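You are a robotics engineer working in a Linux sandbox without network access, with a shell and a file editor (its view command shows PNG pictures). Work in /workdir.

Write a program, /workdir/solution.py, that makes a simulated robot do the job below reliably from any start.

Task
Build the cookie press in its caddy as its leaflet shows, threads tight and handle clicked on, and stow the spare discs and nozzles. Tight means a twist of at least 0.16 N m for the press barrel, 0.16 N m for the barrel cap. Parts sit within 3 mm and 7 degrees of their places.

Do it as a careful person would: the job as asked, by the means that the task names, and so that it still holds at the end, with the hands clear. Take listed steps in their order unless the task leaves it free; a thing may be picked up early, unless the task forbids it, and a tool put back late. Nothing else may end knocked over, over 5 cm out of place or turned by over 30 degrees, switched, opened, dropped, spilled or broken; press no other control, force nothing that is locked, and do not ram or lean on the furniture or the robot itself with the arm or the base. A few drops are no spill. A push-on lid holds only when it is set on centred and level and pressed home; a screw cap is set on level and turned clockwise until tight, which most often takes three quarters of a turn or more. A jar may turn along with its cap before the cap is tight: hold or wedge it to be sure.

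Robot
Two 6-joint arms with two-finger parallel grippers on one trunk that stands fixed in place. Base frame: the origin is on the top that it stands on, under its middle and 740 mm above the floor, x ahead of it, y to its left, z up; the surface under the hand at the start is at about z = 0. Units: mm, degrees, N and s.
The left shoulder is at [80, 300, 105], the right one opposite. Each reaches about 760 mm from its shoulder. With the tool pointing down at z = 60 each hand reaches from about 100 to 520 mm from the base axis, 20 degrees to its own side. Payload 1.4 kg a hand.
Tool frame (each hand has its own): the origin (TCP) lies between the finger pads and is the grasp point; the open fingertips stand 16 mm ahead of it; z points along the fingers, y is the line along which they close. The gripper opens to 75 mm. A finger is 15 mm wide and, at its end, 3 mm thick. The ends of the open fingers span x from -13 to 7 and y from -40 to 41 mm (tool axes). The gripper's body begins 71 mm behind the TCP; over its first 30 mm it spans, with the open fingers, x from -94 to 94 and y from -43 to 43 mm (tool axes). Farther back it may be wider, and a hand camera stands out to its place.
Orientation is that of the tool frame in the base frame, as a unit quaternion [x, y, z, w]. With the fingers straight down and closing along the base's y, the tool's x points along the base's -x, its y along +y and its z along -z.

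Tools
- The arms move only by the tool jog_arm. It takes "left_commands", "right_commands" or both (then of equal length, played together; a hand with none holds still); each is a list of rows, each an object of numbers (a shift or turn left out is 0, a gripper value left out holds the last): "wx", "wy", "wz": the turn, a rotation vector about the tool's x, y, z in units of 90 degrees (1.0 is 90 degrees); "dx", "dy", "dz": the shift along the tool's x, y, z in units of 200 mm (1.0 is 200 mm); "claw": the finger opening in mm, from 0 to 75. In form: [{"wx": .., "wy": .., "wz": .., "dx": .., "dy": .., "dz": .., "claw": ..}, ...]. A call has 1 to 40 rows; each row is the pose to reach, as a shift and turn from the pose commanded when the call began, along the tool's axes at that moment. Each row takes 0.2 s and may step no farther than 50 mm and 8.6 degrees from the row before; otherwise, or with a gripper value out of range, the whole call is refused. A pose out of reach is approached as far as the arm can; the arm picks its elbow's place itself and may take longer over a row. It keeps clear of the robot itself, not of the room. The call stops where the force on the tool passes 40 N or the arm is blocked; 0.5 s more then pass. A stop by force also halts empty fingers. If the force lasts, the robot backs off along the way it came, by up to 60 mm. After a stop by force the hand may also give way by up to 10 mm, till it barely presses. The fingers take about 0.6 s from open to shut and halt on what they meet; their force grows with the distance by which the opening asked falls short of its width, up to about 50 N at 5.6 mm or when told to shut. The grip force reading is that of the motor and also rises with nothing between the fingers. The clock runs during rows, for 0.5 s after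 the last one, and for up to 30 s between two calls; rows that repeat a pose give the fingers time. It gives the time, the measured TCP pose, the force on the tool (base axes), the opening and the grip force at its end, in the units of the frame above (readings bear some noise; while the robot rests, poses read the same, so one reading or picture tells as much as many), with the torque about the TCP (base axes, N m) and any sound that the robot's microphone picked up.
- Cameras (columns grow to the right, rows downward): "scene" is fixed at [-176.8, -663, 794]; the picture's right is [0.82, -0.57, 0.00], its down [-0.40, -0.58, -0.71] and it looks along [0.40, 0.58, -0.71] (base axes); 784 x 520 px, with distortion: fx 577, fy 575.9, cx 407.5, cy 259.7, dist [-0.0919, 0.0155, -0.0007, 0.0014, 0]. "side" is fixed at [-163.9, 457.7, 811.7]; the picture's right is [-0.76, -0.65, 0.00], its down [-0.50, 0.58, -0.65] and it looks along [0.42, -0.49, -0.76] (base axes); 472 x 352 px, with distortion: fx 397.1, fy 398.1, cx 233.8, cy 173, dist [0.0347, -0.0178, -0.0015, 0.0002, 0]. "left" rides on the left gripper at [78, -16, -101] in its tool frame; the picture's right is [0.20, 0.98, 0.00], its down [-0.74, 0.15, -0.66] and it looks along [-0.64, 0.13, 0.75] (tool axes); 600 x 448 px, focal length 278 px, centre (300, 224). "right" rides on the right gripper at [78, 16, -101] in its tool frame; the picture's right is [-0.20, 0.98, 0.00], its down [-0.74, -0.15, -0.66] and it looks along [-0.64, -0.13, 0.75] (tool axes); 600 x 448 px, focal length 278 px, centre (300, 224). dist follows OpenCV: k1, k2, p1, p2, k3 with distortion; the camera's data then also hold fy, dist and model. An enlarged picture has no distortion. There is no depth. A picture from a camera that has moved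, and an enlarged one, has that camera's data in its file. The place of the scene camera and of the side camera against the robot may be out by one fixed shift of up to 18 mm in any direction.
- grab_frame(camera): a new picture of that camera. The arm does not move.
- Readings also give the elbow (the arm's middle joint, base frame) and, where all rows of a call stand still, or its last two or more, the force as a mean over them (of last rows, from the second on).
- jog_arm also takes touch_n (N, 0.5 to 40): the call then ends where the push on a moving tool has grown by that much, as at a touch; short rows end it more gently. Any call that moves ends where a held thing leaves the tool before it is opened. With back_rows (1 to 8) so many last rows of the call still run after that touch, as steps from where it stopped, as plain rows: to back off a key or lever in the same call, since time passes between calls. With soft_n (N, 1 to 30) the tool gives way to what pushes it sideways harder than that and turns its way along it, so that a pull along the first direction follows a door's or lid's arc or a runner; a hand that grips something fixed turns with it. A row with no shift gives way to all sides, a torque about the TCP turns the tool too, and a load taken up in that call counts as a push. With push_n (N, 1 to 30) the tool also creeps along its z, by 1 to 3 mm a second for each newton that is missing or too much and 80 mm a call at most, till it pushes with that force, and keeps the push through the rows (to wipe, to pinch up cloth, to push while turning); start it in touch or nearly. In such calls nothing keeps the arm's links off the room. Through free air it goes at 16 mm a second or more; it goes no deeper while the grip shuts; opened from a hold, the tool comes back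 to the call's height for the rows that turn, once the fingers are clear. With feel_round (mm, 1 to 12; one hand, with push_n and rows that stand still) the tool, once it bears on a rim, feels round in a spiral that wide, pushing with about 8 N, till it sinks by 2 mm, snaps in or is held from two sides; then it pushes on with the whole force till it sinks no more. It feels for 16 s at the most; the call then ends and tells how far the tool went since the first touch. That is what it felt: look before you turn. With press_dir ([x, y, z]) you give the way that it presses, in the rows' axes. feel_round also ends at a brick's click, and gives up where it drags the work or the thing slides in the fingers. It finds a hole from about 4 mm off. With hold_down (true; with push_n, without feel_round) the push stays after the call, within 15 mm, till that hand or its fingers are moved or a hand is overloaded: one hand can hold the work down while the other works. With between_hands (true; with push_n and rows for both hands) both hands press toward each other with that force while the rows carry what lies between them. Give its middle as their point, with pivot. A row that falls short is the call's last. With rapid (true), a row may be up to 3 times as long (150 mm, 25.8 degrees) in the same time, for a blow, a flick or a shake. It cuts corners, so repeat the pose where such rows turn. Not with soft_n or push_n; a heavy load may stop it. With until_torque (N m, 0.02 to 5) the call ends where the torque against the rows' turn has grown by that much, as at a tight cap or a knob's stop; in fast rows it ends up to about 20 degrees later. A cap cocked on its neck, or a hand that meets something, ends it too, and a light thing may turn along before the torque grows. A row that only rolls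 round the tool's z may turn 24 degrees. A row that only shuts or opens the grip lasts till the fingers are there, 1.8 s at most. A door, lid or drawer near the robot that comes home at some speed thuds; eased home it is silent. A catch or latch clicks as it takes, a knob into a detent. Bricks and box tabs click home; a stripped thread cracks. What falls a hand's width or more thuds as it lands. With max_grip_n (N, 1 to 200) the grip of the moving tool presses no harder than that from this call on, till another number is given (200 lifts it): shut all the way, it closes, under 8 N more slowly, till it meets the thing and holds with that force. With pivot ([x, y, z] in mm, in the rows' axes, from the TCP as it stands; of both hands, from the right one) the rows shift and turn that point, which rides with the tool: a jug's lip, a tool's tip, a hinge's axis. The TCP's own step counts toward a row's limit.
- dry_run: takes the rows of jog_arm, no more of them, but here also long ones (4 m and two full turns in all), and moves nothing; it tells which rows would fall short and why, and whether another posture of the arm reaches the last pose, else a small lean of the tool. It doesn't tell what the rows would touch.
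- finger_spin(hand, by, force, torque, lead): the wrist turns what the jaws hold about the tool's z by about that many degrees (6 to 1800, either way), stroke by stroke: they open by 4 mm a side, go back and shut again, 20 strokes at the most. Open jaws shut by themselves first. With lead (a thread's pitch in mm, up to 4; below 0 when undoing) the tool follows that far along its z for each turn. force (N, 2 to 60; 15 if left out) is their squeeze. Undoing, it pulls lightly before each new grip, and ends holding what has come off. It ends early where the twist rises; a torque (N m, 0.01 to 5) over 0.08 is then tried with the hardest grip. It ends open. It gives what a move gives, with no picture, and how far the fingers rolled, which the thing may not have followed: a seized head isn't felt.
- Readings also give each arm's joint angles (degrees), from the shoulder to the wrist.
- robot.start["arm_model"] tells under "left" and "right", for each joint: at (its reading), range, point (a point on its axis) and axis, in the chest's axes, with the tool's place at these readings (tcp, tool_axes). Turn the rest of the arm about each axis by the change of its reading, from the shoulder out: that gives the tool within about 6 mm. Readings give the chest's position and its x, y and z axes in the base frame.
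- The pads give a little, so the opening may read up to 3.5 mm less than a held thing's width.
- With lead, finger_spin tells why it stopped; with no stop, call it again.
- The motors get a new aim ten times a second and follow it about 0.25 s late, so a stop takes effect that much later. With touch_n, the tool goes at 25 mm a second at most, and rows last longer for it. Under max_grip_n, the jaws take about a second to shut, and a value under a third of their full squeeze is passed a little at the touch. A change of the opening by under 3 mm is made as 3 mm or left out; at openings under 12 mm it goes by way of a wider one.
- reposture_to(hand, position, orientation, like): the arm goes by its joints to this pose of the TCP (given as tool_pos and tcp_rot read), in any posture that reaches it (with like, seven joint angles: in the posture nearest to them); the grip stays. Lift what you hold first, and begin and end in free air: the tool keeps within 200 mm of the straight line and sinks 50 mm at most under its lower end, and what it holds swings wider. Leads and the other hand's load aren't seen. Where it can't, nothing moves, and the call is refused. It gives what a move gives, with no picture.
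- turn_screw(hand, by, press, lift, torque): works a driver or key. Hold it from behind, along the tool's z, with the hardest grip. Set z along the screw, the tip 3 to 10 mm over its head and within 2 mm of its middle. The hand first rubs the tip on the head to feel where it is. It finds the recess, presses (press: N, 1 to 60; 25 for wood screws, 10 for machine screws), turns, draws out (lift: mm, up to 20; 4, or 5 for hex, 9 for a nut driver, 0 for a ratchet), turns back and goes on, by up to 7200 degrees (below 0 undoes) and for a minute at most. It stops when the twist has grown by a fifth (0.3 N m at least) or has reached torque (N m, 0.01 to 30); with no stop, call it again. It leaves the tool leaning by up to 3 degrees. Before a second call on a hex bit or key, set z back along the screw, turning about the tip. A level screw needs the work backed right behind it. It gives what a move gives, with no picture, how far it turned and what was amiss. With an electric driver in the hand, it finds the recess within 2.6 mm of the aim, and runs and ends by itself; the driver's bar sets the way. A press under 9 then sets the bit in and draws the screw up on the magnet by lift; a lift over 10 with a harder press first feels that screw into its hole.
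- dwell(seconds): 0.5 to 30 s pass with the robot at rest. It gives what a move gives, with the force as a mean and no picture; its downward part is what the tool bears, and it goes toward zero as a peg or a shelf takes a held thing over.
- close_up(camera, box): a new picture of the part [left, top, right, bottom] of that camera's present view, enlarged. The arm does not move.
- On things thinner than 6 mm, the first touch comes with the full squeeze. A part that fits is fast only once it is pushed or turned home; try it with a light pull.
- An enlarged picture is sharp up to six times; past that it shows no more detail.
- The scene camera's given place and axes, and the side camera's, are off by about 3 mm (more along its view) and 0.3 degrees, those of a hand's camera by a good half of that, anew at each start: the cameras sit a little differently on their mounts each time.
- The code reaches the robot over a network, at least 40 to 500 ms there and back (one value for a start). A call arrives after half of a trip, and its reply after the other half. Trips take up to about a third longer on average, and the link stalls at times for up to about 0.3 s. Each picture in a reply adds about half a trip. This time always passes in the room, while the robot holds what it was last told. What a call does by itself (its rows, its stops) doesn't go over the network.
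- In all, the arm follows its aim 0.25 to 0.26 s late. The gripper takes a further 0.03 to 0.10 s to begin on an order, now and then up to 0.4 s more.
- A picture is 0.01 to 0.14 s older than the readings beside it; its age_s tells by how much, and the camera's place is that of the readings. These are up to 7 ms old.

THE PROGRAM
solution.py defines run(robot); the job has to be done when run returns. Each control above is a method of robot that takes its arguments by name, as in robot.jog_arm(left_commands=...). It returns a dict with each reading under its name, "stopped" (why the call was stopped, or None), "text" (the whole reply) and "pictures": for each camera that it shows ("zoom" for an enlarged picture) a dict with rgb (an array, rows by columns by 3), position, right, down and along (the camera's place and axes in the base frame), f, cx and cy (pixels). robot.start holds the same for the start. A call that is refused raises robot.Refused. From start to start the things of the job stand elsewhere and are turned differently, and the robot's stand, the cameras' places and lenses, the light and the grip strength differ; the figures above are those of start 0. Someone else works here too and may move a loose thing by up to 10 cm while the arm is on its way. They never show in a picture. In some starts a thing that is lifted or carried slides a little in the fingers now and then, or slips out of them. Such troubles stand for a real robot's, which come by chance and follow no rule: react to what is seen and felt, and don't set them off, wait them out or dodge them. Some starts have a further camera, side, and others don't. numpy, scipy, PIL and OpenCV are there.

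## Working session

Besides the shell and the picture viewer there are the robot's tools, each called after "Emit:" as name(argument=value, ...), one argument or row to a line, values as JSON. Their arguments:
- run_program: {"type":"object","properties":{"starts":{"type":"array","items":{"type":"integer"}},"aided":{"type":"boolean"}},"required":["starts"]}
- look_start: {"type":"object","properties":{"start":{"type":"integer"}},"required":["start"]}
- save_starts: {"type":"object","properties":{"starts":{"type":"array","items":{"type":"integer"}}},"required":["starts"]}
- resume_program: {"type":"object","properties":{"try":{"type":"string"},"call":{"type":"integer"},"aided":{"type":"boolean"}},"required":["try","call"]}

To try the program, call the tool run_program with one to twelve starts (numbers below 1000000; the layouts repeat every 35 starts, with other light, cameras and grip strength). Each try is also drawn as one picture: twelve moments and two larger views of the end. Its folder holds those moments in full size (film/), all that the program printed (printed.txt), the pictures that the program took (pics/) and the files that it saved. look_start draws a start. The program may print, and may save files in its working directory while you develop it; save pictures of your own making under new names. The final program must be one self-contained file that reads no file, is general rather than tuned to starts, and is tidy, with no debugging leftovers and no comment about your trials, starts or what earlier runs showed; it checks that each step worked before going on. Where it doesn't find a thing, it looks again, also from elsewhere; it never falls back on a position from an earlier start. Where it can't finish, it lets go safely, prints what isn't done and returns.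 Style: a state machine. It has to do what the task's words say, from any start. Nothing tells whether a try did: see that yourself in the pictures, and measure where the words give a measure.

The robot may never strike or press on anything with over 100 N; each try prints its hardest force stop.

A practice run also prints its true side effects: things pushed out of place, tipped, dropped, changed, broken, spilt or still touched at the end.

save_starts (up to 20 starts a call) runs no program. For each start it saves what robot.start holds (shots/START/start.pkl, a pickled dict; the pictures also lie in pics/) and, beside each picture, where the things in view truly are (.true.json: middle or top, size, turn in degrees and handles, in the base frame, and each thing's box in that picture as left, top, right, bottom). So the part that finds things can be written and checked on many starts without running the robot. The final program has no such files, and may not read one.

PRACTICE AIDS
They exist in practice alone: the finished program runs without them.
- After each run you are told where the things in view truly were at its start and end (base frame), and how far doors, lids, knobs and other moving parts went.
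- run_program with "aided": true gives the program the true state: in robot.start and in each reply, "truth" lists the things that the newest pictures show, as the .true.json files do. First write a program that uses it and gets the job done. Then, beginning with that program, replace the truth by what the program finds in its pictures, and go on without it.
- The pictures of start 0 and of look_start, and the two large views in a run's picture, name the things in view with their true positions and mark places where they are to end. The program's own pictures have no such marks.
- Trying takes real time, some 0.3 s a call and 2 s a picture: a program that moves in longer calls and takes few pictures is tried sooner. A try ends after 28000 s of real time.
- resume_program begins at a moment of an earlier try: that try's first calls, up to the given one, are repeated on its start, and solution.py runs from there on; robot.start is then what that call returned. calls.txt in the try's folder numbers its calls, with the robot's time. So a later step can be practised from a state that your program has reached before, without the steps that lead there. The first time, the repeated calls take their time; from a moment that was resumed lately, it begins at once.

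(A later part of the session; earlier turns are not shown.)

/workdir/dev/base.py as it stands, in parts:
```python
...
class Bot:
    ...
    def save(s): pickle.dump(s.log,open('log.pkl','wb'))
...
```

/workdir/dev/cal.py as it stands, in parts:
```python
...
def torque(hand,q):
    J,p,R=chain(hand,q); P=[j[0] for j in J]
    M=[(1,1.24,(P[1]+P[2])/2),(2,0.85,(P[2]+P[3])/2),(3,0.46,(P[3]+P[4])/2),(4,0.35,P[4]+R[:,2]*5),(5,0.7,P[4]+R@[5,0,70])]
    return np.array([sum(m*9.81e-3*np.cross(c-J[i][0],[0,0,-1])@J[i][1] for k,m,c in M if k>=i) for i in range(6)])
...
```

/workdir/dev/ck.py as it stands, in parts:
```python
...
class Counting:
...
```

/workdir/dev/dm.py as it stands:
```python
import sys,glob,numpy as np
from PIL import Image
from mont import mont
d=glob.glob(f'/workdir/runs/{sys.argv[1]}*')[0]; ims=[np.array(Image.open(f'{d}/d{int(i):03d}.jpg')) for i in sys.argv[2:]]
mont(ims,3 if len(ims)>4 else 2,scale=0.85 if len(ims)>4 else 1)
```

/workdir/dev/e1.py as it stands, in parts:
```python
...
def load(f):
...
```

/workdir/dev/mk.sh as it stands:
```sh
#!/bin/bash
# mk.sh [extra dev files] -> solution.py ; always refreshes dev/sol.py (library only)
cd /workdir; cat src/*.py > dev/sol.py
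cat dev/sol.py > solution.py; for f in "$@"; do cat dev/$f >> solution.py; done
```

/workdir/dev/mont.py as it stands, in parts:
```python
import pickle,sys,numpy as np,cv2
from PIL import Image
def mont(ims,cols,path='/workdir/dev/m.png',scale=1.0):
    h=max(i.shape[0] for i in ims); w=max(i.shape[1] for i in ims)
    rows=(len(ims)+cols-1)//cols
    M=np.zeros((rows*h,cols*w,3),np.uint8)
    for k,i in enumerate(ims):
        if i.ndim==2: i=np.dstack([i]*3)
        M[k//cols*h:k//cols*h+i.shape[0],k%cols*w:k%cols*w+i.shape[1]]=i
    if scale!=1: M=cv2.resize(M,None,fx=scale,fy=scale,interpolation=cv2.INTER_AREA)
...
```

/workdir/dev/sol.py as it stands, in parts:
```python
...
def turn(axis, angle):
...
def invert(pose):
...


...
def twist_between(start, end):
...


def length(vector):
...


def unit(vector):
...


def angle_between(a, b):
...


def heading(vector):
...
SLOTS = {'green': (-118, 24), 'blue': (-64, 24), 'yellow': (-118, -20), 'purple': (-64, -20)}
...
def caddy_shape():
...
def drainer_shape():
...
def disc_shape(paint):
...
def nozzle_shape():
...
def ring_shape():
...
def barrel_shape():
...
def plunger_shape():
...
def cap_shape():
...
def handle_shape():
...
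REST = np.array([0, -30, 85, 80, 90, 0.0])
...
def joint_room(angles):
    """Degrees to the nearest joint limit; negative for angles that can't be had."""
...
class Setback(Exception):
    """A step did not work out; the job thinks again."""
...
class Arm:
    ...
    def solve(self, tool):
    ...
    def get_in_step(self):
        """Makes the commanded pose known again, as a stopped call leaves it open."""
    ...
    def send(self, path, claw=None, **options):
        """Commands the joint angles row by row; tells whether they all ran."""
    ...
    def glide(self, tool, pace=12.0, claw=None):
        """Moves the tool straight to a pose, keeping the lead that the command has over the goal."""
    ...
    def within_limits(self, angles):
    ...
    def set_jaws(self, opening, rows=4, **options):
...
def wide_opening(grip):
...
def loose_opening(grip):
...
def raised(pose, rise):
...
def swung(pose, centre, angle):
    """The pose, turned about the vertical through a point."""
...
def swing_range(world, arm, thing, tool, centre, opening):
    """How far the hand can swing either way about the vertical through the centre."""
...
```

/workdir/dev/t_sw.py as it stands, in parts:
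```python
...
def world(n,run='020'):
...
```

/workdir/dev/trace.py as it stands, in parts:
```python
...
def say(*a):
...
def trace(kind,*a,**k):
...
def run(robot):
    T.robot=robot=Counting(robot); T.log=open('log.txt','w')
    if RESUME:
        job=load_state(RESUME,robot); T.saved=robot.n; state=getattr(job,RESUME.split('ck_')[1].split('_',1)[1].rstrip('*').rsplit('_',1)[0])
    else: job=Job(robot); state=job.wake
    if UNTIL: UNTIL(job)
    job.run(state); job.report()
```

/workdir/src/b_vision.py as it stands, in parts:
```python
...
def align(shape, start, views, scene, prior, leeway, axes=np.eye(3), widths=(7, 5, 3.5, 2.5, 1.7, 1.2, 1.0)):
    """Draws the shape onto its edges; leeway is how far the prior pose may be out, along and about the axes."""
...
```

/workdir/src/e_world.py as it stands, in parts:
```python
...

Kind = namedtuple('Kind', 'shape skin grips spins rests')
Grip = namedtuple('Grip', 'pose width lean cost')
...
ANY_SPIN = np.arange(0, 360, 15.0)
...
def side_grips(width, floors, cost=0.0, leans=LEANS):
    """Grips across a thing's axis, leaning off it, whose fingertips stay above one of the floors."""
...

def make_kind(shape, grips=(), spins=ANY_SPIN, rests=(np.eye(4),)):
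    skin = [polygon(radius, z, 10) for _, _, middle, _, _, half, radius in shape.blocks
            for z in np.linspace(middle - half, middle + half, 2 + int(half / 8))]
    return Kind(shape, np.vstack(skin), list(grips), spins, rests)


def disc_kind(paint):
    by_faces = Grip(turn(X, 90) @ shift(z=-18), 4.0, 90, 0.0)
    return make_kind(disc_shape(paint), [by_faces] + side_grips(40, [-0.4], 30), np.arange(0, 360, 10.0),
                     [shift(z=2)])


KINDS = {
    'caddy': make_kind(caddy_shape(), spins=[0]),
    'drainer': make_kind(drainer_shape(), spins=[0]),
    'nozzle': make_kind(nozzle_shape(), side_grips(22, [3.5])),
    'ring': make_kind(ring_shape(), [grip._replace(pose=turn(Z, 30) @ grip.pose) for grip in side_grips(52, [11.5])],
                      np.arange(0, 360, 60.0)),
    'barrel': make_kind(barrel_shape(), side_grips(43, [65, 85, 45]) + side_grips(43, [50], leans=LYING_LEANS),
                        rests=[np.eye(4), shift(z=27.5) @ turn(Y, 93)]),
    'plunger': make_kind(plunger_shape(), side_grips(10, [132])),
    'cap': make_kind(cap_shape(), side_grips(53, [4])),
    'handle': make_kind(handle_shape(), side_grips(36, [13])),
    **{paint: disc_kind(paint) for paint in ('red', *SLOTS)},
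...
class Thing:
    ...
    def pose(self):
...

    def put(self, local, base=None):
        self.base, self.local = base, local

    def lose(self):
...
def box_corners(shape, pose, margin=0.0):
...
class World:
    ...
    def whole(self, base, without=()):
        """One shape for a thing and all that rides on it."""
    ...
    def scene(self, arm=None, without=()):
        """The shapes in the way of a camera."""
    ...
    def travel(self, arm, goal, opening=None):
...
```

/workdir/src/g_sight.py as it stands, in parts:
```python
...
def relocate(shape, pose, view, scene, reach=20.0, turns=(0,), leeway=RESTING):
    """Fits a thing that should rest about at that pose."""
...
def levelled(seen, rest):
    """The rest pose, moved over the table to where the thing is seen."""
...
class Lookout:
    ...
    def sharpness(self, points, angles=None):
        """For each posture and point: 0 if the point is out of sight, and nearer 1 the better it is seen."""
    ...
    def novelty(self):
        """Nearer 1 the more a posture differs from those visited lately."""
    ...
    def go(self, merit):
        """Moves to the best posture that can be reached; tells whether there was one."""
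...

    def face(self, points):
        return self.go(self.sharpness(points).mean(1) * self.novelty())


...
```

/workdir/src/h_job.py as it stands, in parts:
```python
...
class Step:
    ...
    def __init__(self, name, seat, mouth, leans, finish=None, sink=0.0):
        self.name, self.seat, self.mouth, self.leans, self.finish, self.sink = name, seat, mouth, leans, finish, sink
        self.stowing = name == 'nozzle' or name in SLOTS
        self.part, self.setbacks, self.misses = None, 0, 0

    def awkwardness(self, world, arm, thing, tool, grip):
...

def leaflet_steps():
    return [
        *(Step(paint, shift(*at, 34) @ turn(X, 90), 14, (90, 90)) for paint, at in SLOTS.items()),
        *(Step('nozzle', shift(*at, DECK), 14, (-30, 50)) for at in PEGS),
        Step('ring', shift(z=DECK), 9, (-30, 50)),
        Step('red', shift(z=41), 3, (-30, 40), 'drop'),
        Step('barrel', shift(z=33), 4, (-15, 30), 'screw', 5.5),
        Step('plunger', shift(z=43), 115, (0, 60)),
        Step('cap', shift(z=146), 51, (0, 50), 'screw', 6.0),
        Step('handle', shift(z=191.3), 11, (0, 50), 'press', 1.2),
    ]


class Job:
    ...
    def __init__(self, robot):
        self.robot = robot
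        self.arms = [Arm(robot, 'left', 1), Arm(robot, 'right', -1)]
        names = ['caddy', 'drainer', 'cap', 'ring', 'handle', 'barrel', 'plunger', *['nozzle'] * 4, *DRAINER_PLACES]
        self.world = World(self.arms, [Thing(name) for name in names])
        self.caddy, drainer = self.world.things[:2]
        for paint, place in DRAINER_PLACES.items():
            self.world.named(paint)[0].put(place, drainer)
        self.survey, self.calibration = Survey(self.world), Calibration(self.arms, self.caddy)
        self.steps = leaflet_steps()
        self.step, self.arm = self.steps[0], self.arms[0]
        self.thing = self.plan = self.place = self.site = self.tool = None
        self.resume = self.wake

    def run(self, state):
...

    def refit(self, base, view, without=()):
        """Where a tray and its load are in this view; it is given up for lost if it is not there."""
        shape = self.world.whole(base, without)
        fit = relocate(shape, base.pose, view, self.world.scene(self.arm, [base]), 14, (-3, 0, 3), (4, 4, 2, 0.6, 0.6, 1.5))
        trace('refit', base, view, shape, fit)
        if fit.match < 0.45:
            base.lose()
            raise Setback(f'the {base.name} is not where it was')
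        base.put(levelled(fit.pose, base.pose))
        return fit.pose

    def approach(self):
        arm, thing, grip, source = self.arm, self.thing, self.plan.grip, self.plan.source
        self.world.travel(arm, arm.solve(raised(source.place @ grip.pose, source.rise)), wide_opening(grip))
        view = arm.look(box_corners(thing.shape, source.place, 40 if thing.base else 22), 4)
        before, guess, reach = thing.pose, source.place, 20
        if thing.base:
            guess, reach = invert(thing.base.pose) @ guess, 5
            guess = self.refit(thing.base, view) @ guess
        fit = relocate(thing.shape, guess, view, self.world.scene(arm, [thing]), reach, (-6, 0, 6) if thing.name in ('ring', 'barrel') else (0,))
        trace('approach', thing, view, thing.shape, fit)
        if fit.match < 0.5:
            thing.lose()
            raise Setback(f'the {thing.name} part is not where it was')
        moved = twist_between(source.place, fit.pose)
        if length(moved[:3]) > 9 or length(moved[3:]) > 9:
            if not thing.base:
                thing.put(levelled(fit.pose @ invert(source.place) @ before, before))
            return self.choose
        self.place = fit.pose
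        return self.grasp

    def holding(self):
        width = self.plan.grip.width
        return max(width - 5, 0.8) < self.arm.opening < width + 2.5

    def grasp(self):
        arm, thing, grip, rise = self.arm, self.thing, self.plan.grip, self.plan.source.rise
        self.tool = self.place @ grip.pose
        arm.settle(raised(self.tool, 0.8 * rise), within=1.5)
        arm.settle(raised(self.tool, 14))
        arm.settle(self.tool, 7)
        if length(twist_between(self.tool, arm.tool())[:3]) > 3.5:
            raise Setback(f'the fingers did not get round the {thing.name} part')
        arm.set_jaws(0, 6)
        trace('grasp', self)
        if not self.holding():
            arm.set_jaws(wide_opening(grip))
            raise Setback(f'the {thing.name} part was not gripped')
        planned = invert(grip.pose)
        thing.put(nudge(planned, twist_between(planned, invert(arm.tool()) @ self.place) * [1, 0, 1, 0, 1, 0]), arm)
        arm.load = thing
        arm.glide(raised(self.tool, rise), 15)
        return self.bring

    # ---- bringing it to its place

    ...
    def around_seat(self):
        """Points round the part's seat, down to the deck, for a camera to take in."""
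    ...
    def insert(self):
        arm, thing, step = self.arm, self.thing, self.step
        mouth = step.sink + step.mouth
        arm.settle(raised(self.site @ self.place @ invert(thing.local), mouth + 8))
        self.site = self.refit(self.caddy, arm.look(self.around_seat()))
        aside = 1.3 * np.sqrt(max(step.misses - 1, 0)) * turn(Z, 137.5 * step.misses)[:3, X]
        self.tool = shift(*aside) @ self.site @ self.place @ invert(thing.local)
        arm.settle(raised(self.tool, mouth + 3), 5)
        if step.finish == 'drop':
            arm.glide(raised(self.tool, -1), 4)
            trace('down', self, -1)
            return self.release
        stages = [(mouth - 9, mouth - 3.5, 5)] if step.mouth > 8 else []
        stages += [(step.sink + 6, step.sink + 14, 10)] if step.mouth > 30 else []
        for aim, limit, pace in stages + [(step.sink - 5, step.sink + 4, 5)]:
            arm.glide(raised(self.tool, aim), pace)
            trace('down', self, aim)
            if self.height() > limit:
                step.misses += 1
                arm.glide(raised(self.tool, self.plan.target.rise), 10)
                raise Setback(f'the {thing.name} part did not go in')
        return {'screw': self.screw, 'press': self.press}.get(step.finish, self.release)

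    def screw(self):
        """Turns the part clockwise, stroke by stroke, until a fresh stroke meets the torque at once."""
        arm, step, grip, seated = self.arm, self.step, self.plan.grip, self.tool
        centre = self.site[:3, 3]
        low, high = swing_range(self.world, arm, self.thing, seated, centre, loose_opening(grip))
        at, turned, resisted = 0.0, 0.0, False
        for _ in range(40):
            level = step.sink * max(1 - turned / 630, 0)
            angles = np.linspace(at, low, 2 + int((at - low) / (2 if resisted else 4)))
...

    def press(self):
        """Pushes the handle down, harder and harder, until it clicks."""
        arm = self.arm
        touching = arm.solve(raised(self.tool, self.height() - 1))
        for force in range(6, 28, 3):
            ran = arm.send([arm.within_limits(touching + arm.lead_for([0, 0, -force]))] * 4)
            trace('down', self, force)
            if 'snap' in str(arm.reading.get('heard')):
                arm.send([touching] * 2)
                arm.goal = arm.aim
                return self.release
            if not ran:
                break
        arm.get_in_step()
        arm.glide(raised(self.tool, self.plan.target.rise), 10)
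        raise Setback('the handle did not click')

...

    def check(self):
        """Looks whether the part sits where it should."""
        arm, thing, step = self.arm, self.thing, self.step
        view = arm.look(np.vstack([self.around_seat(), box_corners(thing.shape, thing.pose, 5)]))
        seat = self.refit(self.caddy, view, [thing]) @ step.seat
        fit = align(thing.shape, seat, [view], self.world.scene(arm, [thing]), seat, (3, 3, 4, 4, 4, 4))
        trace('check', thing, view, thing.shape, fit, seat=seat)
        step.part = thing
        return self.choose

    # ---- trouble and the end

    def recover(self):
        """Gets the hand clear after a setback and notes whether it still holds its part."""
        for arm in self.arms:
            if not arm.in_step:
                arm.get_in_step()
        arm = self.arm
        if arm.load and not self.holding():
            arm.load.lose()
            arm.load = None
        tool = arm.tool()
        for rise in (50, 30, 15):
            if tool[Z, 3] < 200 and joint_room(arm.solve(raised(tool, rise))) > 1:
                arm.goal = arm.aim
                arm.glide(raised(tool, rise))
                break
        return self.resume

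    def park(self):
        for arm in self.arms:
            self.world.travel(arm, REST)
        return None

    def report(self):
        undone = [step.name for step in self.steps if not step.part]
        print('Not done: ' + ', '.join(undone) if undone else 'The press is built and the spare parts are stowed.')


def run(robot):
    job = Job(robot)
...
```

```bash
cd /workdir; cat > /tmp/edit1.py <<'EOF'
import re
def sub(path, a, b, n=1):
    s=open(path).read(); assert s.count(a)>=1, (path, a[:60]); open(path,'w').write(s.replace(a,b) if n==0 else s.replace(a,b,n))
W='src/e_world.py'
sub(W,"Kind = namedtuple('Kind', 'shape skin grips spins rests')","Kind = namedtuple('Kind', 'shape skin least_match grips spins rests')")
sub(W,"def make_kind(shape, grips=(), spins=ANY_SPIN, rests=(np.eye(4),)):","def make_kind(shape, least_match, grips=(), spins=ANY_SPIN, rests=(np.eye(4),)):")
sub(W,"return Kind(shape, np.vstack(skin), list(grips), spins, rests)","return Kind(shape, np.vstack(skin), least_match, list(grips), spins, rests)")
sub(W,"make_kind(disc_shape(paint), [by_faces]","make_kind(disc_shape(paint), 0.4, [by_faces]")
sub(W,"make_kind(caddy_shape(), spins","make_kind(caddy_shape(), 0.38, spins")
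sub(W,"make_kind(drainer_shape(), spins","make_kind(drainer_shape(), 0.34, spins")
sub(W,"make_kind(nozzle_shape(), ","make_kind(nozzle_shape(), 0.5, ")
sub(W,"'ring': make_kind(ring_shape(), [grip._replace(pose=turn(Z, 30) @ grip.pose) for grip in side_grips(52, [11.5])],\n                      np.arange(0, 360, 60.0)),",
      "'ring': make_kind(ring_shape(), 0.35,\n                      [grip._replace(pose=turn(Z, 30) @ grip.pose) for grip in side_grips(52, [11.5])],\n                      np.arange(0, 360, 60.0)),")
sub(W,"make_kind(barrel_shape(), ","make_kind(barrel_shape(), 0.55, ")
sub(W,"make_kind(plunger_shape(), ","make_kind(plunger_shape(), 0.45, ")
sub(W,"make_kind(cap_shape(), ","make_kind(cap_shape(), 0.42, ")
sub(W,"make_kind(handle_shape(), ","make_kind(handle_shape(), 0.4, ")
sub(W,"""    def put(self, local, base=None):
""","""    def shown_by(self, fit, expected):
        \"\"\"Whether a fit is good enough to be this thing; the farther from its expected pose, the better it must be.\"\"\"
        return fit.match > self.kind.least_match + np.clip(0.015 * (length((fit.pose - expected)[:3, 3]) - 4), 0, 0.12)

    def unspun(self, pose, like):
        \"\"\"The pose without any turn about the thing's own axis that can't be seen.\"\"\"
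        return pose @ turn(Z, heading((invert(pose) @ like)[:3, X])) if len(self.kind.spins) > 6 else pose

    def put(self, local, base=None):
""")
G='src/g_sight.py'
sub(G,'''    def face(self, points):
        return self.go(self.sharpness(points).mean(1) * self.novelty())
''','''    def face(self, points, axis=None):
        """Moves to a new view of the points, aslant to the axis if there is one."""
        merit = self.sharpness(points).mean(1) ** 2 * self.novelty()
        if axis is not None:
            sights = points.mean(0) - (self.arm.tool(self.angles) @ self.arm.lens)[:, :3, 3]
            merit *= 0.1 + np.abs(np.sin(2 * np.radians(angle_between(sights, axis))))
        return self.go(merit)
''')
sub(G,"self.sharpness(points).mean(1) ** 2 * self.novelty()","self.sharpness(points).mean(1) * self.novelty()")
J='src/h_job.py'
s=open(J).read()
a=s.index("    def refit(self"); b=s.index("    def holding(self)")
s=s[:a]+'''    def refit(self, base, view, without=()):
        """Where a tray and its load are in this view; it is given up for lost if it is not there."""
        shape = self.world.whole(base, without)
        fit = relocate(shape, base.pose, view, self.world.scene(self.arm, [base]), 14, (-3, 0, 3), (4, 4, 2, 0.6, 0.6, 1.5))
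        trace('refit', base, view, shape, fit)
        if not base.shown_by(fit, base.pose):
            base.lose()
            raise Setback(f'the {base.name} is not where it was')
        base.put(levelled(fit.pose, base.pose))
        return fit.pose

    def approach(self):
        """Hovers over the part and sees where exactly it is."""
        arm, thing, grip, source = self.arm, self.thing, self.plan.grip, self.plan.source
        self.world.travel(arm, arm.solve(raised(source.place @ grip.pose, source.rise)), wide_opening(grip))
        view = arm.look(box_corners(thing.shape, source.place, 40 if thing.base else 22), 4)
        if thing.base:
            guess = invert(thing.base.pose) @ source.place
            guess = self.refit(thing.base, view) @ guess
            fit = align(thing.shape, guess, [view], self.world.scene(arm, [thing]), guess, (1, 1, 0.7, 1, 1, 1))
        else:
            fit = relocate(thing.shape, source.place, view, self.world.scene(arm, [thing]), 20, (-6, 0, 6))
        trace('approach', thing, view, thing.shape, fit)
        if not thing.base and not thing.shown_by(fit, source.place):
            thing.lose()
            raise Setback(f'the {thing.name} part is not where it was')
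        self.place = thing.unspun(fit.pose, source.place)
        if not thing.base:
            thing.put(levelled(self.place @ invert(source.place) @ thing.pose, thing.pose))
        moved = twist_between(source.place, self.place)
        if max(length(moved[:3]), length(moved[3:])) > 9:
            self.step.setbacks += 0.5
            return self.choose
        return self.grasp

'''+s[b:]
s=s.replace('''        if not self.holding():
            arm.set_jaws(wide_opening(grip))
            raise Setback(f'the {thing.name} part was not gripped')
''','''        if not self.holding():
            arm.set_jaws(wide_opening(grip))
            self.step.misses += 1
            if thing.base and self.step.misses > 1:
                thing.lose()
            raise Setback(f'the {thing.name} part was not gripped')
        if self.step.turned:
            self.site = self.place
            return self.start_screwing
''')
s=s.replace("self.part, self.setbacks, self.misses = None, 0, 0","self.part, self.setbacks, self.misses, self.turned = None, 0, 0, 0.0")
s=s.replace("self.thing = self.plan = self.place = self.site = self.tool = None","self.thing = self.plan = self.place = self.site = self.tool = self.swing = None")
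s=s.replace("{'screw': self.screw,","{'screw': self.start_screwing,")
a=s.index("    def screw(self)"); b=s.index("    def press(self)")
s=s[:a]+'''    def start_screwing(self):
        """From here on the part counts as sitting on its thread, and is not lifted any more."""
        arm, step = self.arm, self.step
        arm.load = None
        self.thing.put(step.seat, self.caddy)
        step.turned = max(step.turned, 1.0)
        self.swing = Swing(self.tool, self.site[:3, 3], *swing_range(self.world, arm, self.thing, self.tool, self.site[:3, 3],
                                                                     loose_opening(self.plan.grip)))
        return self.stroke

    def thread_left(self):
        """About how far the part still has to sink."""
        return self.step.sink * max(1 - self.step.turned / 750, 0)

    def stroke(self):
        """Turns the part clockwise, as far as the wrist goes or until the torque is met."""
        arm, step, swing = self.arm, self.step, self.swing
        start = swing.angle(arm.tool())
        path = swing.path(start, swing.low, 2 if swing.stops else 4, self.thread_left() - 7)
        ran = arm.send(arm.within_limits(arm.solve(path)), until_torque=self.TIGHT_TORQUE)
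        turned = start - swing.angle(arm.tool())
        trace('stroke', self, start, start - turned, step.turned)
        if not ran and 'torque' not in str(arm.reading['stopped']):
            raise Setback(f'the {step.name} could not be turned')
        swing.stops = 0 if ran else 1 if turned > 12 else swing.stops + 1
        step.turned += turned
        if step.turned > 2000:
            step.setbacks = self.SETBACKS_PER_STEP
            raise Setback(f'the {step.name} does not get tight')
        return self.swing_back

    def swing_back(self):
        """Lets go and swings back for a new grip. The thread is tight once a fresh stroke met the torque at once."""
        arm, swing, tight = self.arm, self.swing, self.swing.stops > 1
        if not arm.in_step:
            arm.get_in_step()
        start = swing.angle(arm.tool())
        arm.goal = arm.aim
        arm.glide(swing.path(start, start, 1, self.thread_left())[0])
        arm.set_jaws(loose_opening(self.plan.grip))
        path = arm.solve(swing.path(start, 0 if tight else swing.high, 6, self.thread_left()))
        if not arm.send(arm.within_limits([*path, path[-1]])):
            raise Setback(f'the hand met something as it swung round the {self.step.name}')
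        arm.goal = arm.aim
        if tight:
            arm.glide(raised(self.tool, self.plan.target.rise), 15)
            return self.check
        arm.set_jaws(0, 6)
        if not self.holding():
            raise Setback(f'the {self.step.name} was not gripped again')
        return self.stroke

'''+s[b:]
s=s.replace('''def leaflet_steps():''','''class Swing:
    """The arc on which a hand screws a part on, and how many strokes running have met the torque."""

    def __init__(self, tool, centre, low, high):
        self.tool, self.centre, self.low, self.high, self.stops = tool, centre, low, high, 0

    def angle(self, tool):
        return twist_between(self.tool, tool)[5]

    def path(self, start, end, pace, rise):
        return swung(raised(self.tool, rise), self.centre, np.linspace(start, end, 2 + int(abs(end - start) / pace)))


def leaflet_steps():''')
a=s.index("    def check(self)"); b=s.index("    def report(self)")
s=s[:a]+'''    def check(self):
        """Looks whether the part sits where it should, from elsewhere too while there is doubt."""
        arm, thing, step, astray = self.arm, self.thing, self.step, None
        for look in range(3):
            corners = box_corners(thing.shape, thing.pose, 5)
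            if look and not self.survey.lookouts[arm].face(corners, thing.pose[:3, Z]):
                break
            view = arm.look(np.vstack([self.around_seat(), corners]))
            site = self.refit(self.caddy, view, [thing])
            seat = site @ step.seat
            fit = align(thing.shape, seat, [view], self.world.scene(arm, [thing]), seat, (2, 2, 3, 3, 3, 3))
            trace('check', thing, view, thing.shape, fit, seat=seat)
            if thing.shown_by(fit, seat):
                off = length(np.cross((fit.pose - seat)[:3, 3], unit(seat[:3, 3] - view.eye)))
                if off < step.play and angle_between(fit.pose[:3, Z], seat[:3, Z]) < 2 * step.play:
                    step.part = thing
                    return self.choose
                astray = invert(site) @ fit.pose
        if astray is None:
            thing.lose()
        else:
            thing.put(astray, self.caddy)
        raise Setback(f'the {thing.name} part is not in its place')

    # ---- trouble and the end

    def recover(self):
        """Notes whether the hand still holds its part, and gets it clear."""
        for arm in self.arms:
            if not arm.in_step:
                arm.get_in_step()
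        arm = self.arm
        if arm.load and not self.holding():
            arm.load.lose()
            arm.load = None
        if self.plan and not arm.load and 0.8 < arm.opening < loose_opening(self.plan.grip) - 3:
            arm.set_jaws(loose_opening(self.plan.grip))
        tool = arm.tool()
        for rise in (50, 30, 15):
            if tool[Z, 3] < 200 and joint_room(arm.solve(raised(tool, rise))) > 1:
                arm.goal = arm.aim
                arm.glide(raised(tool, rise))
                break
        return self.resume

    def park(self):
        for arm in self.arms:
            self.world.travel(arm, REST)
        return None

'''+s[b:]
s=s.replace("        self.stowing = name == 'nozzle' or name in SLOTS\n","        self.stowing = name == 'nozzle' or name in SLOTS\n        self.play = 1.5 if finish == 'drop' else 2.8\n")
open(J,'w').write(s)
EOF
python /tmp/edit1.py && dev/mk.sh ck.py trace.py && python -c "import solution" && cat dev/lay.txt | head -5; grep -n "stroke" dev/trace.py
```

```text
0 True cap(427,-373) blue(387,121) caddy(308,-163 y-109 t0) drilled rail(350,390) green(448,77) N(125,173) N(151,86) N(172,332) N(482,266) plunger(250,-516) hdl(438,-264) barrel(211,-401 y-179 t93) purple(430,134) red(348,79 y-73 t0) ring(147,-150) yellow(405,63)
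1 True cap(143,-381) blue(379,85) caddy(283,-197 y-89 t0) green(413,18) N(111,-139) N(183,-290) N(220,58) N(385,193) plunger(332,-618) hdl(207,-591) barrel(417,-209 y6 t93) purple(424,77) red(325,65 y-100 t0) ring(348,-412) square post(370,370) yellow(369,25)
2 True cap(402,-420) blue(362,211) caddy(210,-105 y-41 t0) disc drainer(367,183 y-69 t0) green(425,171) N(191,118) N(232,311) N(341,61) N(509,249) plunger(409,-21) hdl(401,-312) barrel(421,-167 y108 t93) purple(404,227) red(325,166 y-69 t0) ring(166,-368) yellow(383,155)
3 True cap(117,-100) blue(364,259) caddy(291,-5 y-90 t0) disc drainer(361,230 y-87 t0) green(413,201) N(114,94) N(187,64) N(366,325) N(408,380) plunger(442,-271) hdl(199,-346) barrel(404,42 y-92 t93) purple(409,261) red(316,228 y-87 t0) ring(239,-229) yellow(368,199)
4 True cap(173,-106) blue(399,287) caddy(294,6 y-87 t0) disc drainer(395,259 y-90 t0) green(445,227) N(200,396) N(346,360) N(380,-35) N(401,116) plunger(412,-255) hdl(172,-227) barrel(446,-160 y179 t93) purple(444,287) red(350,259 y-90 t0) ring(140,41) yellow(400,227)
39:    elif kind=='stroke':
40:        job=a[0]; say('   stroke',np.round(a[1:]),'z',round(job.height(),1),'Tz',round(job.arm.torque[2],2),(job.arm.reading['stopped'] or '')[-30:],job.arm.reading.get('heard') or '')
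```

```bash
cd /workdir; python - <<'EOF'
J='src/h_job.py'; s=open(J).read()
s=s.replace("        if self.step.turned:\n","        if self.step.turned and thing.base:\n")
s=s.replace("        mouth = step.sink + step.mouth\n","        mouth, step.turned = step.sink + step.mouth, 0.0\n")
open(J,'w').write(s)
T='dev/trace.py'; s=open(T).read()
s=s.replace("T.robot=robot=Counting(robot); T.log=open('log.txt','w')","T.robot=robot=Counting(robot); T.log=open('log.txt','w'); say('clock',time.strftime('%H:%M:%S'))")
s=s.replace("    job.run(state); job.report()","    try: job.run(state); job.report()\n    except Exception:\n        import traceback; say(traceback.format_exc()); raise\n    say('clock',time.strftime('%H:%M:%S'))")
open(T,'w').write(s)
EOF
cat > dev/nostow.py <<'EOF'

def UNTIL(job):
    for s in job.steps:
        if s.stowing: s.setbacks=99
EOF
cat > dev/lg.sh <<'EOF'
#!/bin/bash
# lg.sh run [from] : compact log
grep -v -E 'spot|calibrate|CHECKP|== (choose|release|grasp|check|insert|bring|approach|recover|stroke|swing_back|start_screwing)|refit caddy m=0.[5-9]|down (5|0).0' /workdir/runs/$1/log.txt | awk -v f=${2:-0} '$1>=f' | sed 's/  */ /g; s/\[ /[/g' | cut -c1-${3:-140}
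EOF
chmod +x dev/lg.sh; dev/mk.sh ck.py trace.py nostow.py
```

```text
(no output)
```

Emit:
run_program(
  starts=[0,2,3,5],
  aided=true,
)

```text
start 0: the program ran to its end; ended at 710 s after 297 calls; force stops 0; side effects: none; picture: runs/023_start0/film.png
truly, at the start (base frame, mm): cookie press caddy middle [308.0, -163.0, 14.0], turned -109.0 degrees; six-sided foot ring middle [147.0, -150.0, 14.0], turned 30.0 degrees; red pattern disc middle [348.0, 79.0, 18.0], turned -73.0 degrees; green pattern disc middle [448.0, 77.0, 26.0], turned -73.0 degrees; blue pattern disc middle [387.0, 121.0, 26.0], turned -73.0 degrees; yellow pattern disc middle [405.0, 63.0, 26.0], turned -73.0 degrees; purple pattern disc middle [430.0, 134.0, 26.0], turned -73.0 degrees; plunger middle [250.0, -516.0, 80.0], turned -49.0 degrees; icing nozzle middle [172.0, 332.0, 20.0], turned 110.0 degrees; icing nozzle middle [151.0, 86.0, 20.0], turned 4.0 degrees; icing nozzle middle [125.0, 173.0, 20.0], turned 139.0 degrees; icing nozzle middle [482.0, 266.0, 20.0], turned 84.0 degrees; press barrel middle [211.0, -401.0, 25.0], turned -179.0 degrees; barrel cap middle [427.0, -373.0, 9.0], turned -73.0 degrees; plunger handle middle [438.0, -264.0, 14.0], turned 179.0 degrees; drilled rail middle [350.0, 390.0, 12.0], turned 0.0 degrees
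truly, at the end (base frame, mm): cookie press caddy middle [308.0, -163.0, 14.0], turned -109.0 degrees; six-sided foot ring middle [308.0, -163.0, 28.0], turned 70.0 degrees; red pattern disc middle [309.0, -163.0, 41.0], turned -90.0 degrees; green pattern disc middle [448.0, 77.0, 26.0], turned -73.0 degrees; blue pattern disc middle [387.0, 121.0, 26.0], turned -73.0 degrees; yellow pattern disc middle [405.0, 63.0, 26.0], turned -73.0 degrees; purple pattern disc middle [430.0, 134.0, 26.0], turned -73.0 degrees; plunger middle [314.0, -413.0, 80.0], turned -33.0 degrees; icing nozzle middle [172.0, 332.0, 20.0], turned 110.0 degrees; icing nozzle middle [151.0, 86.0, 20.0], turned 4.0 degrees; icing nozzle middle [125.0, 173.0, 20.0], turned 139.0 degrees; icing nozzle middle [482.0, 266.0, 20.0], turned 84.0 degrees; press barrel middle [308.0, -163.0, 95.0], turned 160.0 degrees; barrel cap middle [427.0, -373.0, 9.0], turned -73.0 degrees; plunger handle middle [438.0, -264.0, 14.0], turned 179.0 degrees; square post middle [370.0, 470.0, 93.0], turned -90.0 degrees
Setback: the caddy is not where it was
Setback: the caddy is not where it was
Setback: the caddy is not where it was
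Setback: the caddy is not where it was
Setback: the caddy is not where it was
Setback: the caddy is not where it was
Setback: the caddy is not where it was
Setback: the caddy is not where it was
Not done: green, blue, yellow, purple, nozzle, nozzle, nozzle, nozzle, plunger, cap, handle

start 2: the program ran to its end; ended at 389 s after 126 calls; force stops 0; side effects: none; picture: runs/023_start2/film.png
truly, at the start (base frame, mm): cookie press caddy middle [210.0, -105.0, 14.0], turned -41.0 degrees; six-sided foot ring middle [166.0, -368.0, 14.0], turned 14.0 degrees; red pattern disc middle [325.0, 166.0, 18.0], turned -69.0 degrees; green pattern disc middle [425.0, 171.0, 26.0], turned -69.0 degrees; blue pattern disc middle [362.0, 211.0, 26.0], turned -69.0 degrees; yellow pattern disc middle [383.0, 155.0, 26.0], turned -69.0 degrees; purple pattern disc middle [404.0, 227.0, 26.0], turned -69.0 degrees; plunger middle [409.0, -21.0, 80.0], turned 142.0 degrees; icing nozzle middle [232.0, 311.0, 20.0], turned -77.0 degrees; icing nozzle middle [509.0, 249.0, 20.0], turned -71.0 degrees; icing nozzle middle [341.0, 61.0, 20.0], turned -103.0 degrees; icing nozzle middle [191.0, 118.0, 20.0], turned 13.0 degrees; press barrel middle [421.0, -167.0, 25.0], turned 108.0 degrees; barrel cap middle [402.0, -420.0, 9.0], turned 156.0 degrees; plunger handle middle [401.0, -312.0, 14.0], turned -129.0 degrees; disc drainer middle [367.0, 183.0, 10.0], turned -69.0 degrees
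truly, at the end (base frame, mm): cookie press caddy middle [210.0, -105.0, 14.0], turned -41.0 degrees; six-sided foot ring middle [166.0, -368.0, 14.0], turned 14.0 degrees; red pattern disc middle [325.0, 166.0, 18.0], turned -69.0 degrees; green pattern disc middle [425.0, 171.0, 26.0], turned -69.0 degrees; blue pattern disc middle [362.0, 211.0, 26.0], turned -69.0 degrees; yellow pattern disc middle [383.0, 155.0, 26.0], turned -69.0 degrees; purple pattern disc middle [404.0, 227.0, 26.0], turned -69.0 degrees; plunger middle [409.0, -21.0, 80.0], turned 142.0 degrees; icing nozzle middle [232.0, 311.0, 20.0], turned -77.0 degrees; icing nozzle middle [509.0, 249.0, 20.0], turned -71.0 degrees; icing nozzle middle [341.0, 61.0, 20.0], turned -103.0 degrees; icing nozzle middle [191.0, 118.0, 20.0], turned 13.0 degrees; press barrel middle [421.0, -167.0, 25.0], turned 108.0 degrees; barrel cap middle [402.0, -420.0, 9.0], turned 156.0 degrees; plunger handle middle [401.0, -312.0, 14.0], turned -129.0 degrees; disc drainer middle [367.0, 183.0, 10.0], turned -69.0 degrees
Setback: there is no way to take the ring part to its place
Setback: there is no way to take the ring part to its place
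Setback: there is no way to take the ring part to its place
Setback: there is no way to take the ring part to its place
Setback: there is no way to take the ring part to its place
Setback: there is no way to take the ring part to its place
Setback: there is no way to take the ring part to its place
Setback: there is no way to take the ring part to its place
Not done: green, blue, yellow, purple, nozzle, nozzle, nozzle, nozzle, ring, red, barrel, plunger, cap, handle

start 3: the program ran to its end; ended at 716 s after 285 calls; force stops 0; side effects: none; picture: runs/023_start3/film.png
truly, at the start (base frame, mm): cookie press caddy middle [291.0, -5.0, 14.0], turned -90.0 degrees; six-sided foot ring middle [239.0, -229.0, 14.0], turned 105.0 degrees; red pattern disc middle [316.0, 228.0, 18.0], turned -87.0 degrees; green pattern disc middle [413.0, 201.0, 26.0], turned -87.0 degrees; blue pattern disc middle [364.0, 259.0, 26.0], turned -87.0 degrees; yellow pattern disc middle [368.0, 199.0, 26.0], turned -87.0 degrees; purple pattern disc middle [409.0, 261.0, 26.0], turned -87.0 degrees; plunger middle [442.0, -271.0, 80.0], turned 145.0 degrees; icing nozzle middle [366.0, 325.0, 20.0], turned -14.0 degrees; icing nozzle middle [114.0, 94.0, 20.0], turned 97.0 degrees; icing nozzle middle [187.0, 64.0, 20.0], turned 130.0 degrees; icing nozzle middle [408.0, 380.0, 20.0], turned 161.0 degrees; press barrel middle [404.0, 42.0, 25.0], turned -92.0 degrees; barrel cap middle [117.0, -100.0, 9.0], turned 146.0 degrees; plunger handle middle [199.0, -346.0, 14.0], turned -18.0 degrees; disc drainer middle [361.0, 230.0, 10.0], turned -87.0 degrees
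truly, at the end (base frame, mm): cookie press caddy middle [291.0, -5.0, 14.0], turned -90.0 degrees; six-sided foot ring middle [291.0, -5.0, 28.0], turned 149.0 degrees; red pattern disc middle [292.0, -5.0, 41.0], turned -120.0 degrees; green pattern disc middle [413.0, 201.0, 26.0], turned -87.0 degrees; blue pattern disc middle [364.0, 259.0, 26.0], turned -87.0 degrees; yellow pattern disc middle [368.0, 199.0, 26.0], turned -87.0 degrees; purple pattern disc middle [409.0, 261.0, 26.0], turned -87.0 degrees; plunger middle [372.0, -211.0, 80.0], turned 157.0 degrees; icing nozzle middle [366.0, 325.0, 20.0], turned -14.0 degrees; icing nozzle middle [114.0, 94.0, 20.0], turned 97.0 degrees; icing nozzle middle [187.0, 64.0, 20.0], turned 130.0 degrees; icing nozzle middle [408.0, 380.0, 20.0], turned 161.0 degrees; press barrel middle [291.0, -5.0, 95.0], turned -90.0 degrees; barrel cap middle [117.0, -100.0, 9.0], turned 146.0 degrees; plunger handle middle [199.0, -346.0, 14.0], turned -18.0 degrees; disc drainer middle [361.0, 230.0, 10.0], turned -87.0 degrees
Setback: the caddy is not where it was
Setback: the caddy is not where it was
Setback: the caddy is not where it was
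Setback: the caddy is not where it was
Setback: the caddy is not where it was
Setback: the caddy is not where it was
Setback: the caddy is not where it was
Setback: the caddy is not where it was
Not done: green, blue, yellow, purple, nozzle, nozzle, nozzle, nozzle, plunger, cap, handle

start 5: the program ran to its end; ended at 835 s after 363 calls; force stops 0; side effects: none; picture: runs/023_start5/film.png
truly, at the start (base frame, mm): cookie press caddy middle [250.0, 1.0, 14.0], turned -129.0 degrees; six-sided foot ring middle [350.0, -292.0, 14.0], turned 97.0 degrees; red pattern disc middle [371.0, 281.0, 18.0], turned -97.0 degrees; green pattern disc middle [461.0, 238.0, 26.0], turned -97.0 degrees; blue pattern disc middle [424.0, 303.0, 26.0], turned -97.0 degrees; yellow pattern disc middle [417.0, 244.0, 26.0], turned -97.0 degrees; purple pattern disc middle [468.0, 298.0, 26.0], turned -97.0 degrees; plunger middle [419.0, -120.0, 80.0], turned -90.0 degrees; icing nozzle middle [162.0, 231.0, 20.0], turned -131.0 degrees; icing nozzle middle [480.0, 6.0, 20.0], turned 170.0 degrees; icing nozzle middle [304.0, 195.0, 20.0], turned -170.0 degrees; icing nozzle middle [436.0, 167.0, 20.0], turned -102.0 degrees; press barrel middle [226.0, -371.0, 25.0], turned -93.0 degrees; barrel cap middle [255.0, -236.0, 9.0], turned -24.0 degrees; plunger handle middle [484.0, -288.0, 14.0], turned 93.0 degrees; disc drainer middle [415.0, 276.0, 10.0], turned -97.0 degrees
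truly, at the end (base frame, mm): cookie press caddy middle [249.0, 3.0, 14.0], turned -131.0 degrees; six-sided foot ring middle [340.0, -87.0, 14.0], turned 50.0 degrees; red pattern disc middle [340.0, -87.0, 27.0], turned 102.0 degrees; green pattern disc middle [461.0, 238.0, 26.0], turned -97.0 degrees; blue pattern disc middle [424.0, 303.0, 26.0], turned -97.0 degrees; yellow pattern disc middle [417.0, 244.0, 26.0], turned -97.0 degrees; purple pattern disc middle [468.0, 298.0, 26.0], turned -97.0 degrees; plunger middle [424.0, -123.0, 80.0], turned -88.0 degrees; icing nozzle middle [162.0, 231.0, 20.0], turned -131.0 degrees; icing nozzle middle [480.0, 6.0, 20.0], turned 170.0 degrees; icing nozzle middle [304.0, 195.0, 20.0], turned -170.0 degrees; icing nozzle middle [436.0, 167.0, 20.0], turned -102.0 degrees; press barrel middle [340.0, -87.0, 81.0], turned 51.0 degrees; barrel cap middle [255.0, -236.0, 9.0], turned -24.0 degrees; plunger handle middle [484.0, -288.0, 14.0], turned 93.0 degrees; disc drainer middle [415.0, 276.0, 10.0], turned -97.0 degrees
Setback: the caddy is not where it was
Setback: the barrel could not be turned
Setback: the barrel part was not gripped
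Setback: the barrel part was not gripped
Setback: the barrel part is not where it was
Setback: the barrel part is not where it was
Setback: the barrel part is not where it was
Setback: the barrel part is not where it was
Not done: green, blue, yellow, purple, nozzle, nozzle, nozzle, nozzle, barrel, plunger, cap, handle
```

```bash
cd /workdir; for s in 0 2 3 5; do grep clock runs/023_start$s/log.txt | tr '\n' ' '; tail -3 runs/023_start$s/log.txt | grep -o 'real=.*'; done; dev/lg.sh 023_start0 150 | head -60
```

```text
0 clock 21:59:43 297 clock 22:18:14 real=1108
0 clock 21:59:42 126 clock 22:08:37 real=529
0 clock 21:59:43 285 clock 22:18:48 real=1142
0 clock 21:59:42 363 clock 22:19:36 real=1190
154 grasp 41.1 [0.2 0.1 -0.5 -0.1 -0.1 -0.4]
157 [48] in hand barrel m=0.68 moved [-0.4 0.5 0.5 0.2 0.4 0. ] err [-1.8 -0.5 1.7] tilt 1 incaddy [262.2 126.2 133. ]
157 == set_down barrel t=None real=517
165 plan barrel right lean 10 final 17 from [340. -450.3 0. ]
167 [49] approach barrel m=0.76 moved [1.5 -2.7 -2.9] err [0.1 -2.2 -3.4] tilt 0 incaddy [265. 127.2 63. ]
176 grasp 41.1 [-0.4 0.3 -0.5 0.2 -0.1 -0.2]
179 [51] in hand barrel m=0.73 moved [-1.5 -1.3 3.3 -0.2 -0.1 0. ] err [-0.7 0.6 0.1] tilt 1 incaddy [0.6 1.3 172. ]
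186 down 0.5 [-0.9 -0.6 5.3 0.1 -0.4 0.2] [1.5 0.4 4.8] 
187 stroke [0. -99. 1.] z 4.2 Tz 0.06 
193 stroke [100. -99. 101.] z 2.9 Tz 0.05 
199 stroke [100. -99. 300.] z 0.7 Tz 0.0 
205 stroke [100. -99. 499.] z -0.6 Tz 0.08 
210 stroke [100. 73. 698.] z 0.4 Tz 0.01 d pose is now the measured one 
216 stroke [100. 91. 726.] z -0.3 Tz 0.04 d pose is now the measured one 
222 [53] refit caddy m=0.46 moved [0.4 -1.5 0.8 -0.2 -0.1 -0.4] 
222 [54] check barrel m=0.73 off [0.9 -0.1 -3.6 0.2 -0.1 -0. ] err [0.5 0.2 -2.3] tilt 0 incaddy [-0. 0. 95.]
222 plan plunger right lean 40 final 33 from [249.8 -515.3 0. ]
224 [55] approach plunger m=0.82 moved [-1.4 0.2 1. ] err [-0.5 -0.1 1. ] tilt 0 incaddy [352.7 60.1 80. ]
233 grasp 8.7 [0.3 -0.5 0.4 -0.1 -0. 0.2]
236 [56] refit caddy m=0.00 moved [0. 0. 0. 0. 0. -3.] 
236 !! Setback: the caddy is not where it was
236 == seek plunger t=None real=786
240 == replan plunger t=None real=815
243 [58] refit caddy m=0.00 moved [0. 0. 0. 0. 0. -3.] 
243 !! Setback: the caddy is not where it was
243 == seek plunger t=None real=831
247 == replan plunger t=None real=863
250 [60] refit caddy m=0.00 moved [0. 0. 0. 0. 0. -3.] 
250 !! Setback: the caddy is not where it was
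250 == seek plunger t=None real=875
254 == replan plunger t=None real=905
257 [62] refit caddy m=0.00 moved [0. 0. 0. 0. 0. -3.] 
257 !! Setback: the caddy is not where it was
257 == seek plunger t=None real=918
261 == replan plunger t=None real=942
264 [64] refit caddy m=0.00 moved [0. 0. 0. 0. 0. -3.] 
264 !! Setback: the caddy is not where it was
264 == seek plunger t=None real=955
268 == replan plunger t=None real=988
271 [66] refit caddy m=0.00 moved [0. 0. 0. 0. 0. -3.] 
271 !! Setback: the caddy is not where it was
271 == seek plunger t=None real=1000
275 == replan plunger t=None real=1030
278 [68] refit caddy m=0.00 moved [0. 0. 0. 0. 0. -3.] 
278 !! Setback: the caddy is not where it was
278 == seek plunger t=None real=1043
282 == replan plunger t=None real=1073
285 [70] refit caddy m=0.00 moved [0. 0. 0. 0. 0. -3.] 
285 !! Setback: the caddy is not where it was
285 == replan plunger t=None real=1085
285 == abandon plunger t=None real=1085
287 [71] in hand plunger m=0.83 moved [-0.6 0.5 -1.2 1. 1.2 -0. ] 
287 == set_down plunger t=None real=1093
295 == park plunger t=706.6 real=1108
297 !! Not done: green, blue, yellow, purple, nozzle, nozzle, nozzle, nozzle, plunger, cap, handle
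297 clock 22:18:14
```

```bash
cd /workdir; dev/lg.sh 023_start5 130 | head -70
```

```text
134 grasp 38.3 [0.2 0.1 -1.1 -0. 0.1 0. ]
137 [43] in hand red m=0.68 moved [0.4 -0.1 1.6 -0.9 -0.3 -0. ] err [1.2 -0.5 -2.6] tilt 1 incaddy [0.6 -0.8 70. ]
143 down -1 [-0.2 -0.9 5.3 -0.1 0. -0.2] [0.5 -2.1 5. ] 
147 [46] check red m=0.74 off [-0.1 -0.2 -0.1 -0.1 -0.4 -0. ] err [-0. 0.6 -0.2] tilt 0 incaddy [0.8 0.6 41. ]
147 plan barrel right lean -90 stop [436.8 -307.4 27.5] 206 from [224.8 -311.1 27.5]
150 [47] approach barrel m=0.79 moved [1.1 -1.3 2. ] err [-2.9 -2. 1.1] tilt 93 incaddy [304.2 215.5 25. ]
155 grasp 41.0 [-0.4 -0. -0. 0. 0.1 0. ]
158 [48] in hand barrel m=0.81 moved [0.1 -0.1 -0. -0. 0.1 0. ] err [-2.1 -2.4 1. ] tilt 92 incaddy [164.6 294.1 75. ]
158 == set_down barrel t=None real=547
164 plan barrel right lean -45 stop [375. -347.4 0. ] 121 from [436.8 -307.4 27.5]
166 [49] approach barrel m=0.78 moved [0.3 0.9 2.2] err [-1.3 -1.3 2.2] tilt 93 incaddy [162.5 295. 24. ]
175 grasp 42.0 [-0.2 -0.2 -0.9 -0. 0.1 -0.1]
178 [50] in hand barrel m=0.68 moved [0.2 0.5 -3. 0.3 0.1 -0. ] err [-2. -1.2 -2.5] tilt 1 incaddy [185.9 313.9 134. ]
178 == set_down barrel t=None real=592
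186 plan barrel right lean 20 final 24 from [375. -347.4 0. ]
188 [51] approach barrel m=0.71 moved [2.8 -1.8 -1.7] err [-0.3 -4. -2.2] tilt 0 incaddy [186.2 316.7 63. ]
198 grasp 42.1 [0.5 0.1 -0.4 0. 0. 0.1]
201 [53] in hand barrel m=0.75 moved [-0.6 -0.9 1.7 -1.2 0.9 0. ] err [1.1 3.4 -1.2] tilt 0 incaddy [2.2 0.5 172. ]
205 [54] refit caddy m=0.49 moved [0.8 0.1 -0.6 -0.4 -0.1 0.1] 
210 down 0.5 [0.3 -0.3 4.9 -0.2 0.1 0.4] [1. 0.5 3. ] 
211 stroke [0. -94. 1.] z 3.5 Tz 0.04 
217 stroke [100. -94. 96.] z 4.1 Tz 0.03 
223 stroke [100. -94. 290.] z 2.5 Tz 0.04 
229 stroke [100. -94. 484.] z 0.6 Tz 0.05 
234 stroke [100. 53. 678.] z 1.8 Tz -0.22 d pose is now the measured one 
240 stroke [100. 97. 725.] z 1.0 Tz 0.01 d pose is now the measured one 
246 [55] refit caddy m=0.09 moved [0. -2.4 0.9 0.5 -0.7 2.9] 
246 !! Setback: the caddy is not where it was
247 == seek barrel t=570.6 real=833
251 plan barrel left lean 20 final 24 from [249.3 -2.5 33. ]
253 [58] approach barrel m=0.75 moved [-0.1 0.1 0.1] err [-0.6 0. 0.6] tilt 0 incaddy [0. 0. 95.]
259 grasp 41.1 [0.3 0.2 -0.8 -0.1 -0.2 -0.1]
260 stroke [-0. -99. 728.] z -5.1 Tz 0.0 d pose is now the measured one 
260 !! Setback: the barrel could not be turned
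260 !! stopped: stopped in row 26 (left hand): the held thing left the tool; the commanded pose is now the measured one None
262 plan barrel left lean 20 final 24 from [251.3 -1.4 33. ]
264 [60] approach barrel m=0.23 moved [0.3 0. 0.6] err [-173.7 83.6 70.1] tilt 94 incaddy [-55. 186.7 26. ]
274 grasp 0.0 [0.4 -0.6 1.7 -0.2 -0.2 0.1]
275 !! Setback: the barrel part was not gripped
276 plan barrel left lean 20 final 24 from [251.2 1.6 33. ]
278 [61] refit caddy m=0.49 moved [-1.2 -0.6 0.1 0. 0.5 -0.4] 
278 [62] approach barrel m=0.21 moved [-0. 0.9 0.1] err [-173.1 86.1 69.6] tilt 94 incaddy [-55. 186.7 26. ]
285 grasp 0.0 [-0.6 -0.2 -1.5 -0.5 0.1 -0.2]
286 !! Setback: the barrel part was not gripped
287 == seek barrel t=653.8 real=931
293 plan barrel left lean -60 stop [340. -90.1 0. ] 149 from [386.5 -127.9 27.5]
295 [65] approach barrel m=0.77 moved [-1.4 -2. 1.4] err [1.6 0.9 -0.7] tilt 94 incaddy [-55. 186.7 26. ]
300 grasp 41.7 [-0.2 -0.5 0. -0.1 0.2 -0. ]
303 [66] in hand barrel m=0.65 moved [0.7 0.4 -2.4 0. -0.4 -0. ] err [2.3 1.2 -0. ] tilt 2 incaddy [7.5 127.1 126. ]
303 == set_down barrel t=None real=1003
311 plan barrel right lean 20 final 24 from [340. -90.1 0. ]
314 [67] approach barrel m=0.49 moved [9.1 6.1 8.3] err [10.6 7.1 -10.2] tilt 0 incaddy [8.2 127.7 81. ]
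314 !! Setback: the barrel part is not where it was
315 == seek barrel t=722.2 real=1039
334 plan barrel right lean 20 final 24 from [344.7 -95.4 0. ]
337 [76] approach barrel m=0.44 moved [0.9 12.5 11.7] err [6.6 7.2 -6.8] tilt 0 incaddy [8.2 127.7 81. ]
337 !! Setback: the barrel part is not where it was
338 == seek barrel t=774.4 real=1111
346 plan barrel right lean 20 final 25 from [343.6 -94.6 0. ]
349 [80] approach barrel m=0.70 moved [-3.2 4.9 15.8] err [2.3 2.2 -2.7] tilt 0 incaddy [8.2 127.7 81. ]
349 plan barrel right lean 20 final 25 from [340.4 -89.7 0. ]
351 [81] approach barrel m=0.48 moved [6.9 6.8 8.2] err [8.9 8.4 -10.3] tilt 0 incaddy [8.2 127.7 81. ]
351 !! Setback: the barrel part is not where it was
352 == seek barrel t=808.1 real=1160
357 plan barrel right lean 20 final 24 from [344.3 -96.1 0. ]
360 [84] approach barrel m=0.62 moved [-3.9 6.3 15.9] err [2.4 2.1 -2.6] tilt 0 incaddy [8.2 127.7 81. ]
360 !! Setback: the barrel part is not where it was
361 == park barrel t=830.3 real=1190
363 !! Not done: green, blue, yellow, purple, nozzle, nozzle, nozzle, nozzle, barrel, plunger, cap, handle
363 clock 22:19:36
```

```bash
cd /workdir; sed -n '258,263p' runs/023_start5/calls.txt | cut -c1-400; ls runs/023_start5/film; cd dev; python dm.py 023_start5 54 55 58 60; cp m.png m1.png; python dm.py 023_start0 53 54 55 56; python -c "
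from PIL import Image; import numpy as np
a=Image.open('m1.png'); b=Image.open('m.png'); c=Image.fromarray(np.hstack([np.array(a),np.array(b)])); c.resize((c.width*2//3,c.height*2//3)).save('m.png')"
```

```text
258 601.7 s jog_arm
259 603.9 s jog_arm
260 611.0 s jog_arm
261 611.8 s reposture_to
262 613.0 s jog_arm
263 621.6 s jog_arm
00_0s.png
01_32s.png
02_66s.png
03_107s.png
04_135s.png
05_177s.png
06_234s.png
07_307s.png
08_393s.png
09_549s.png
10_682s.png
11_835s.png
```

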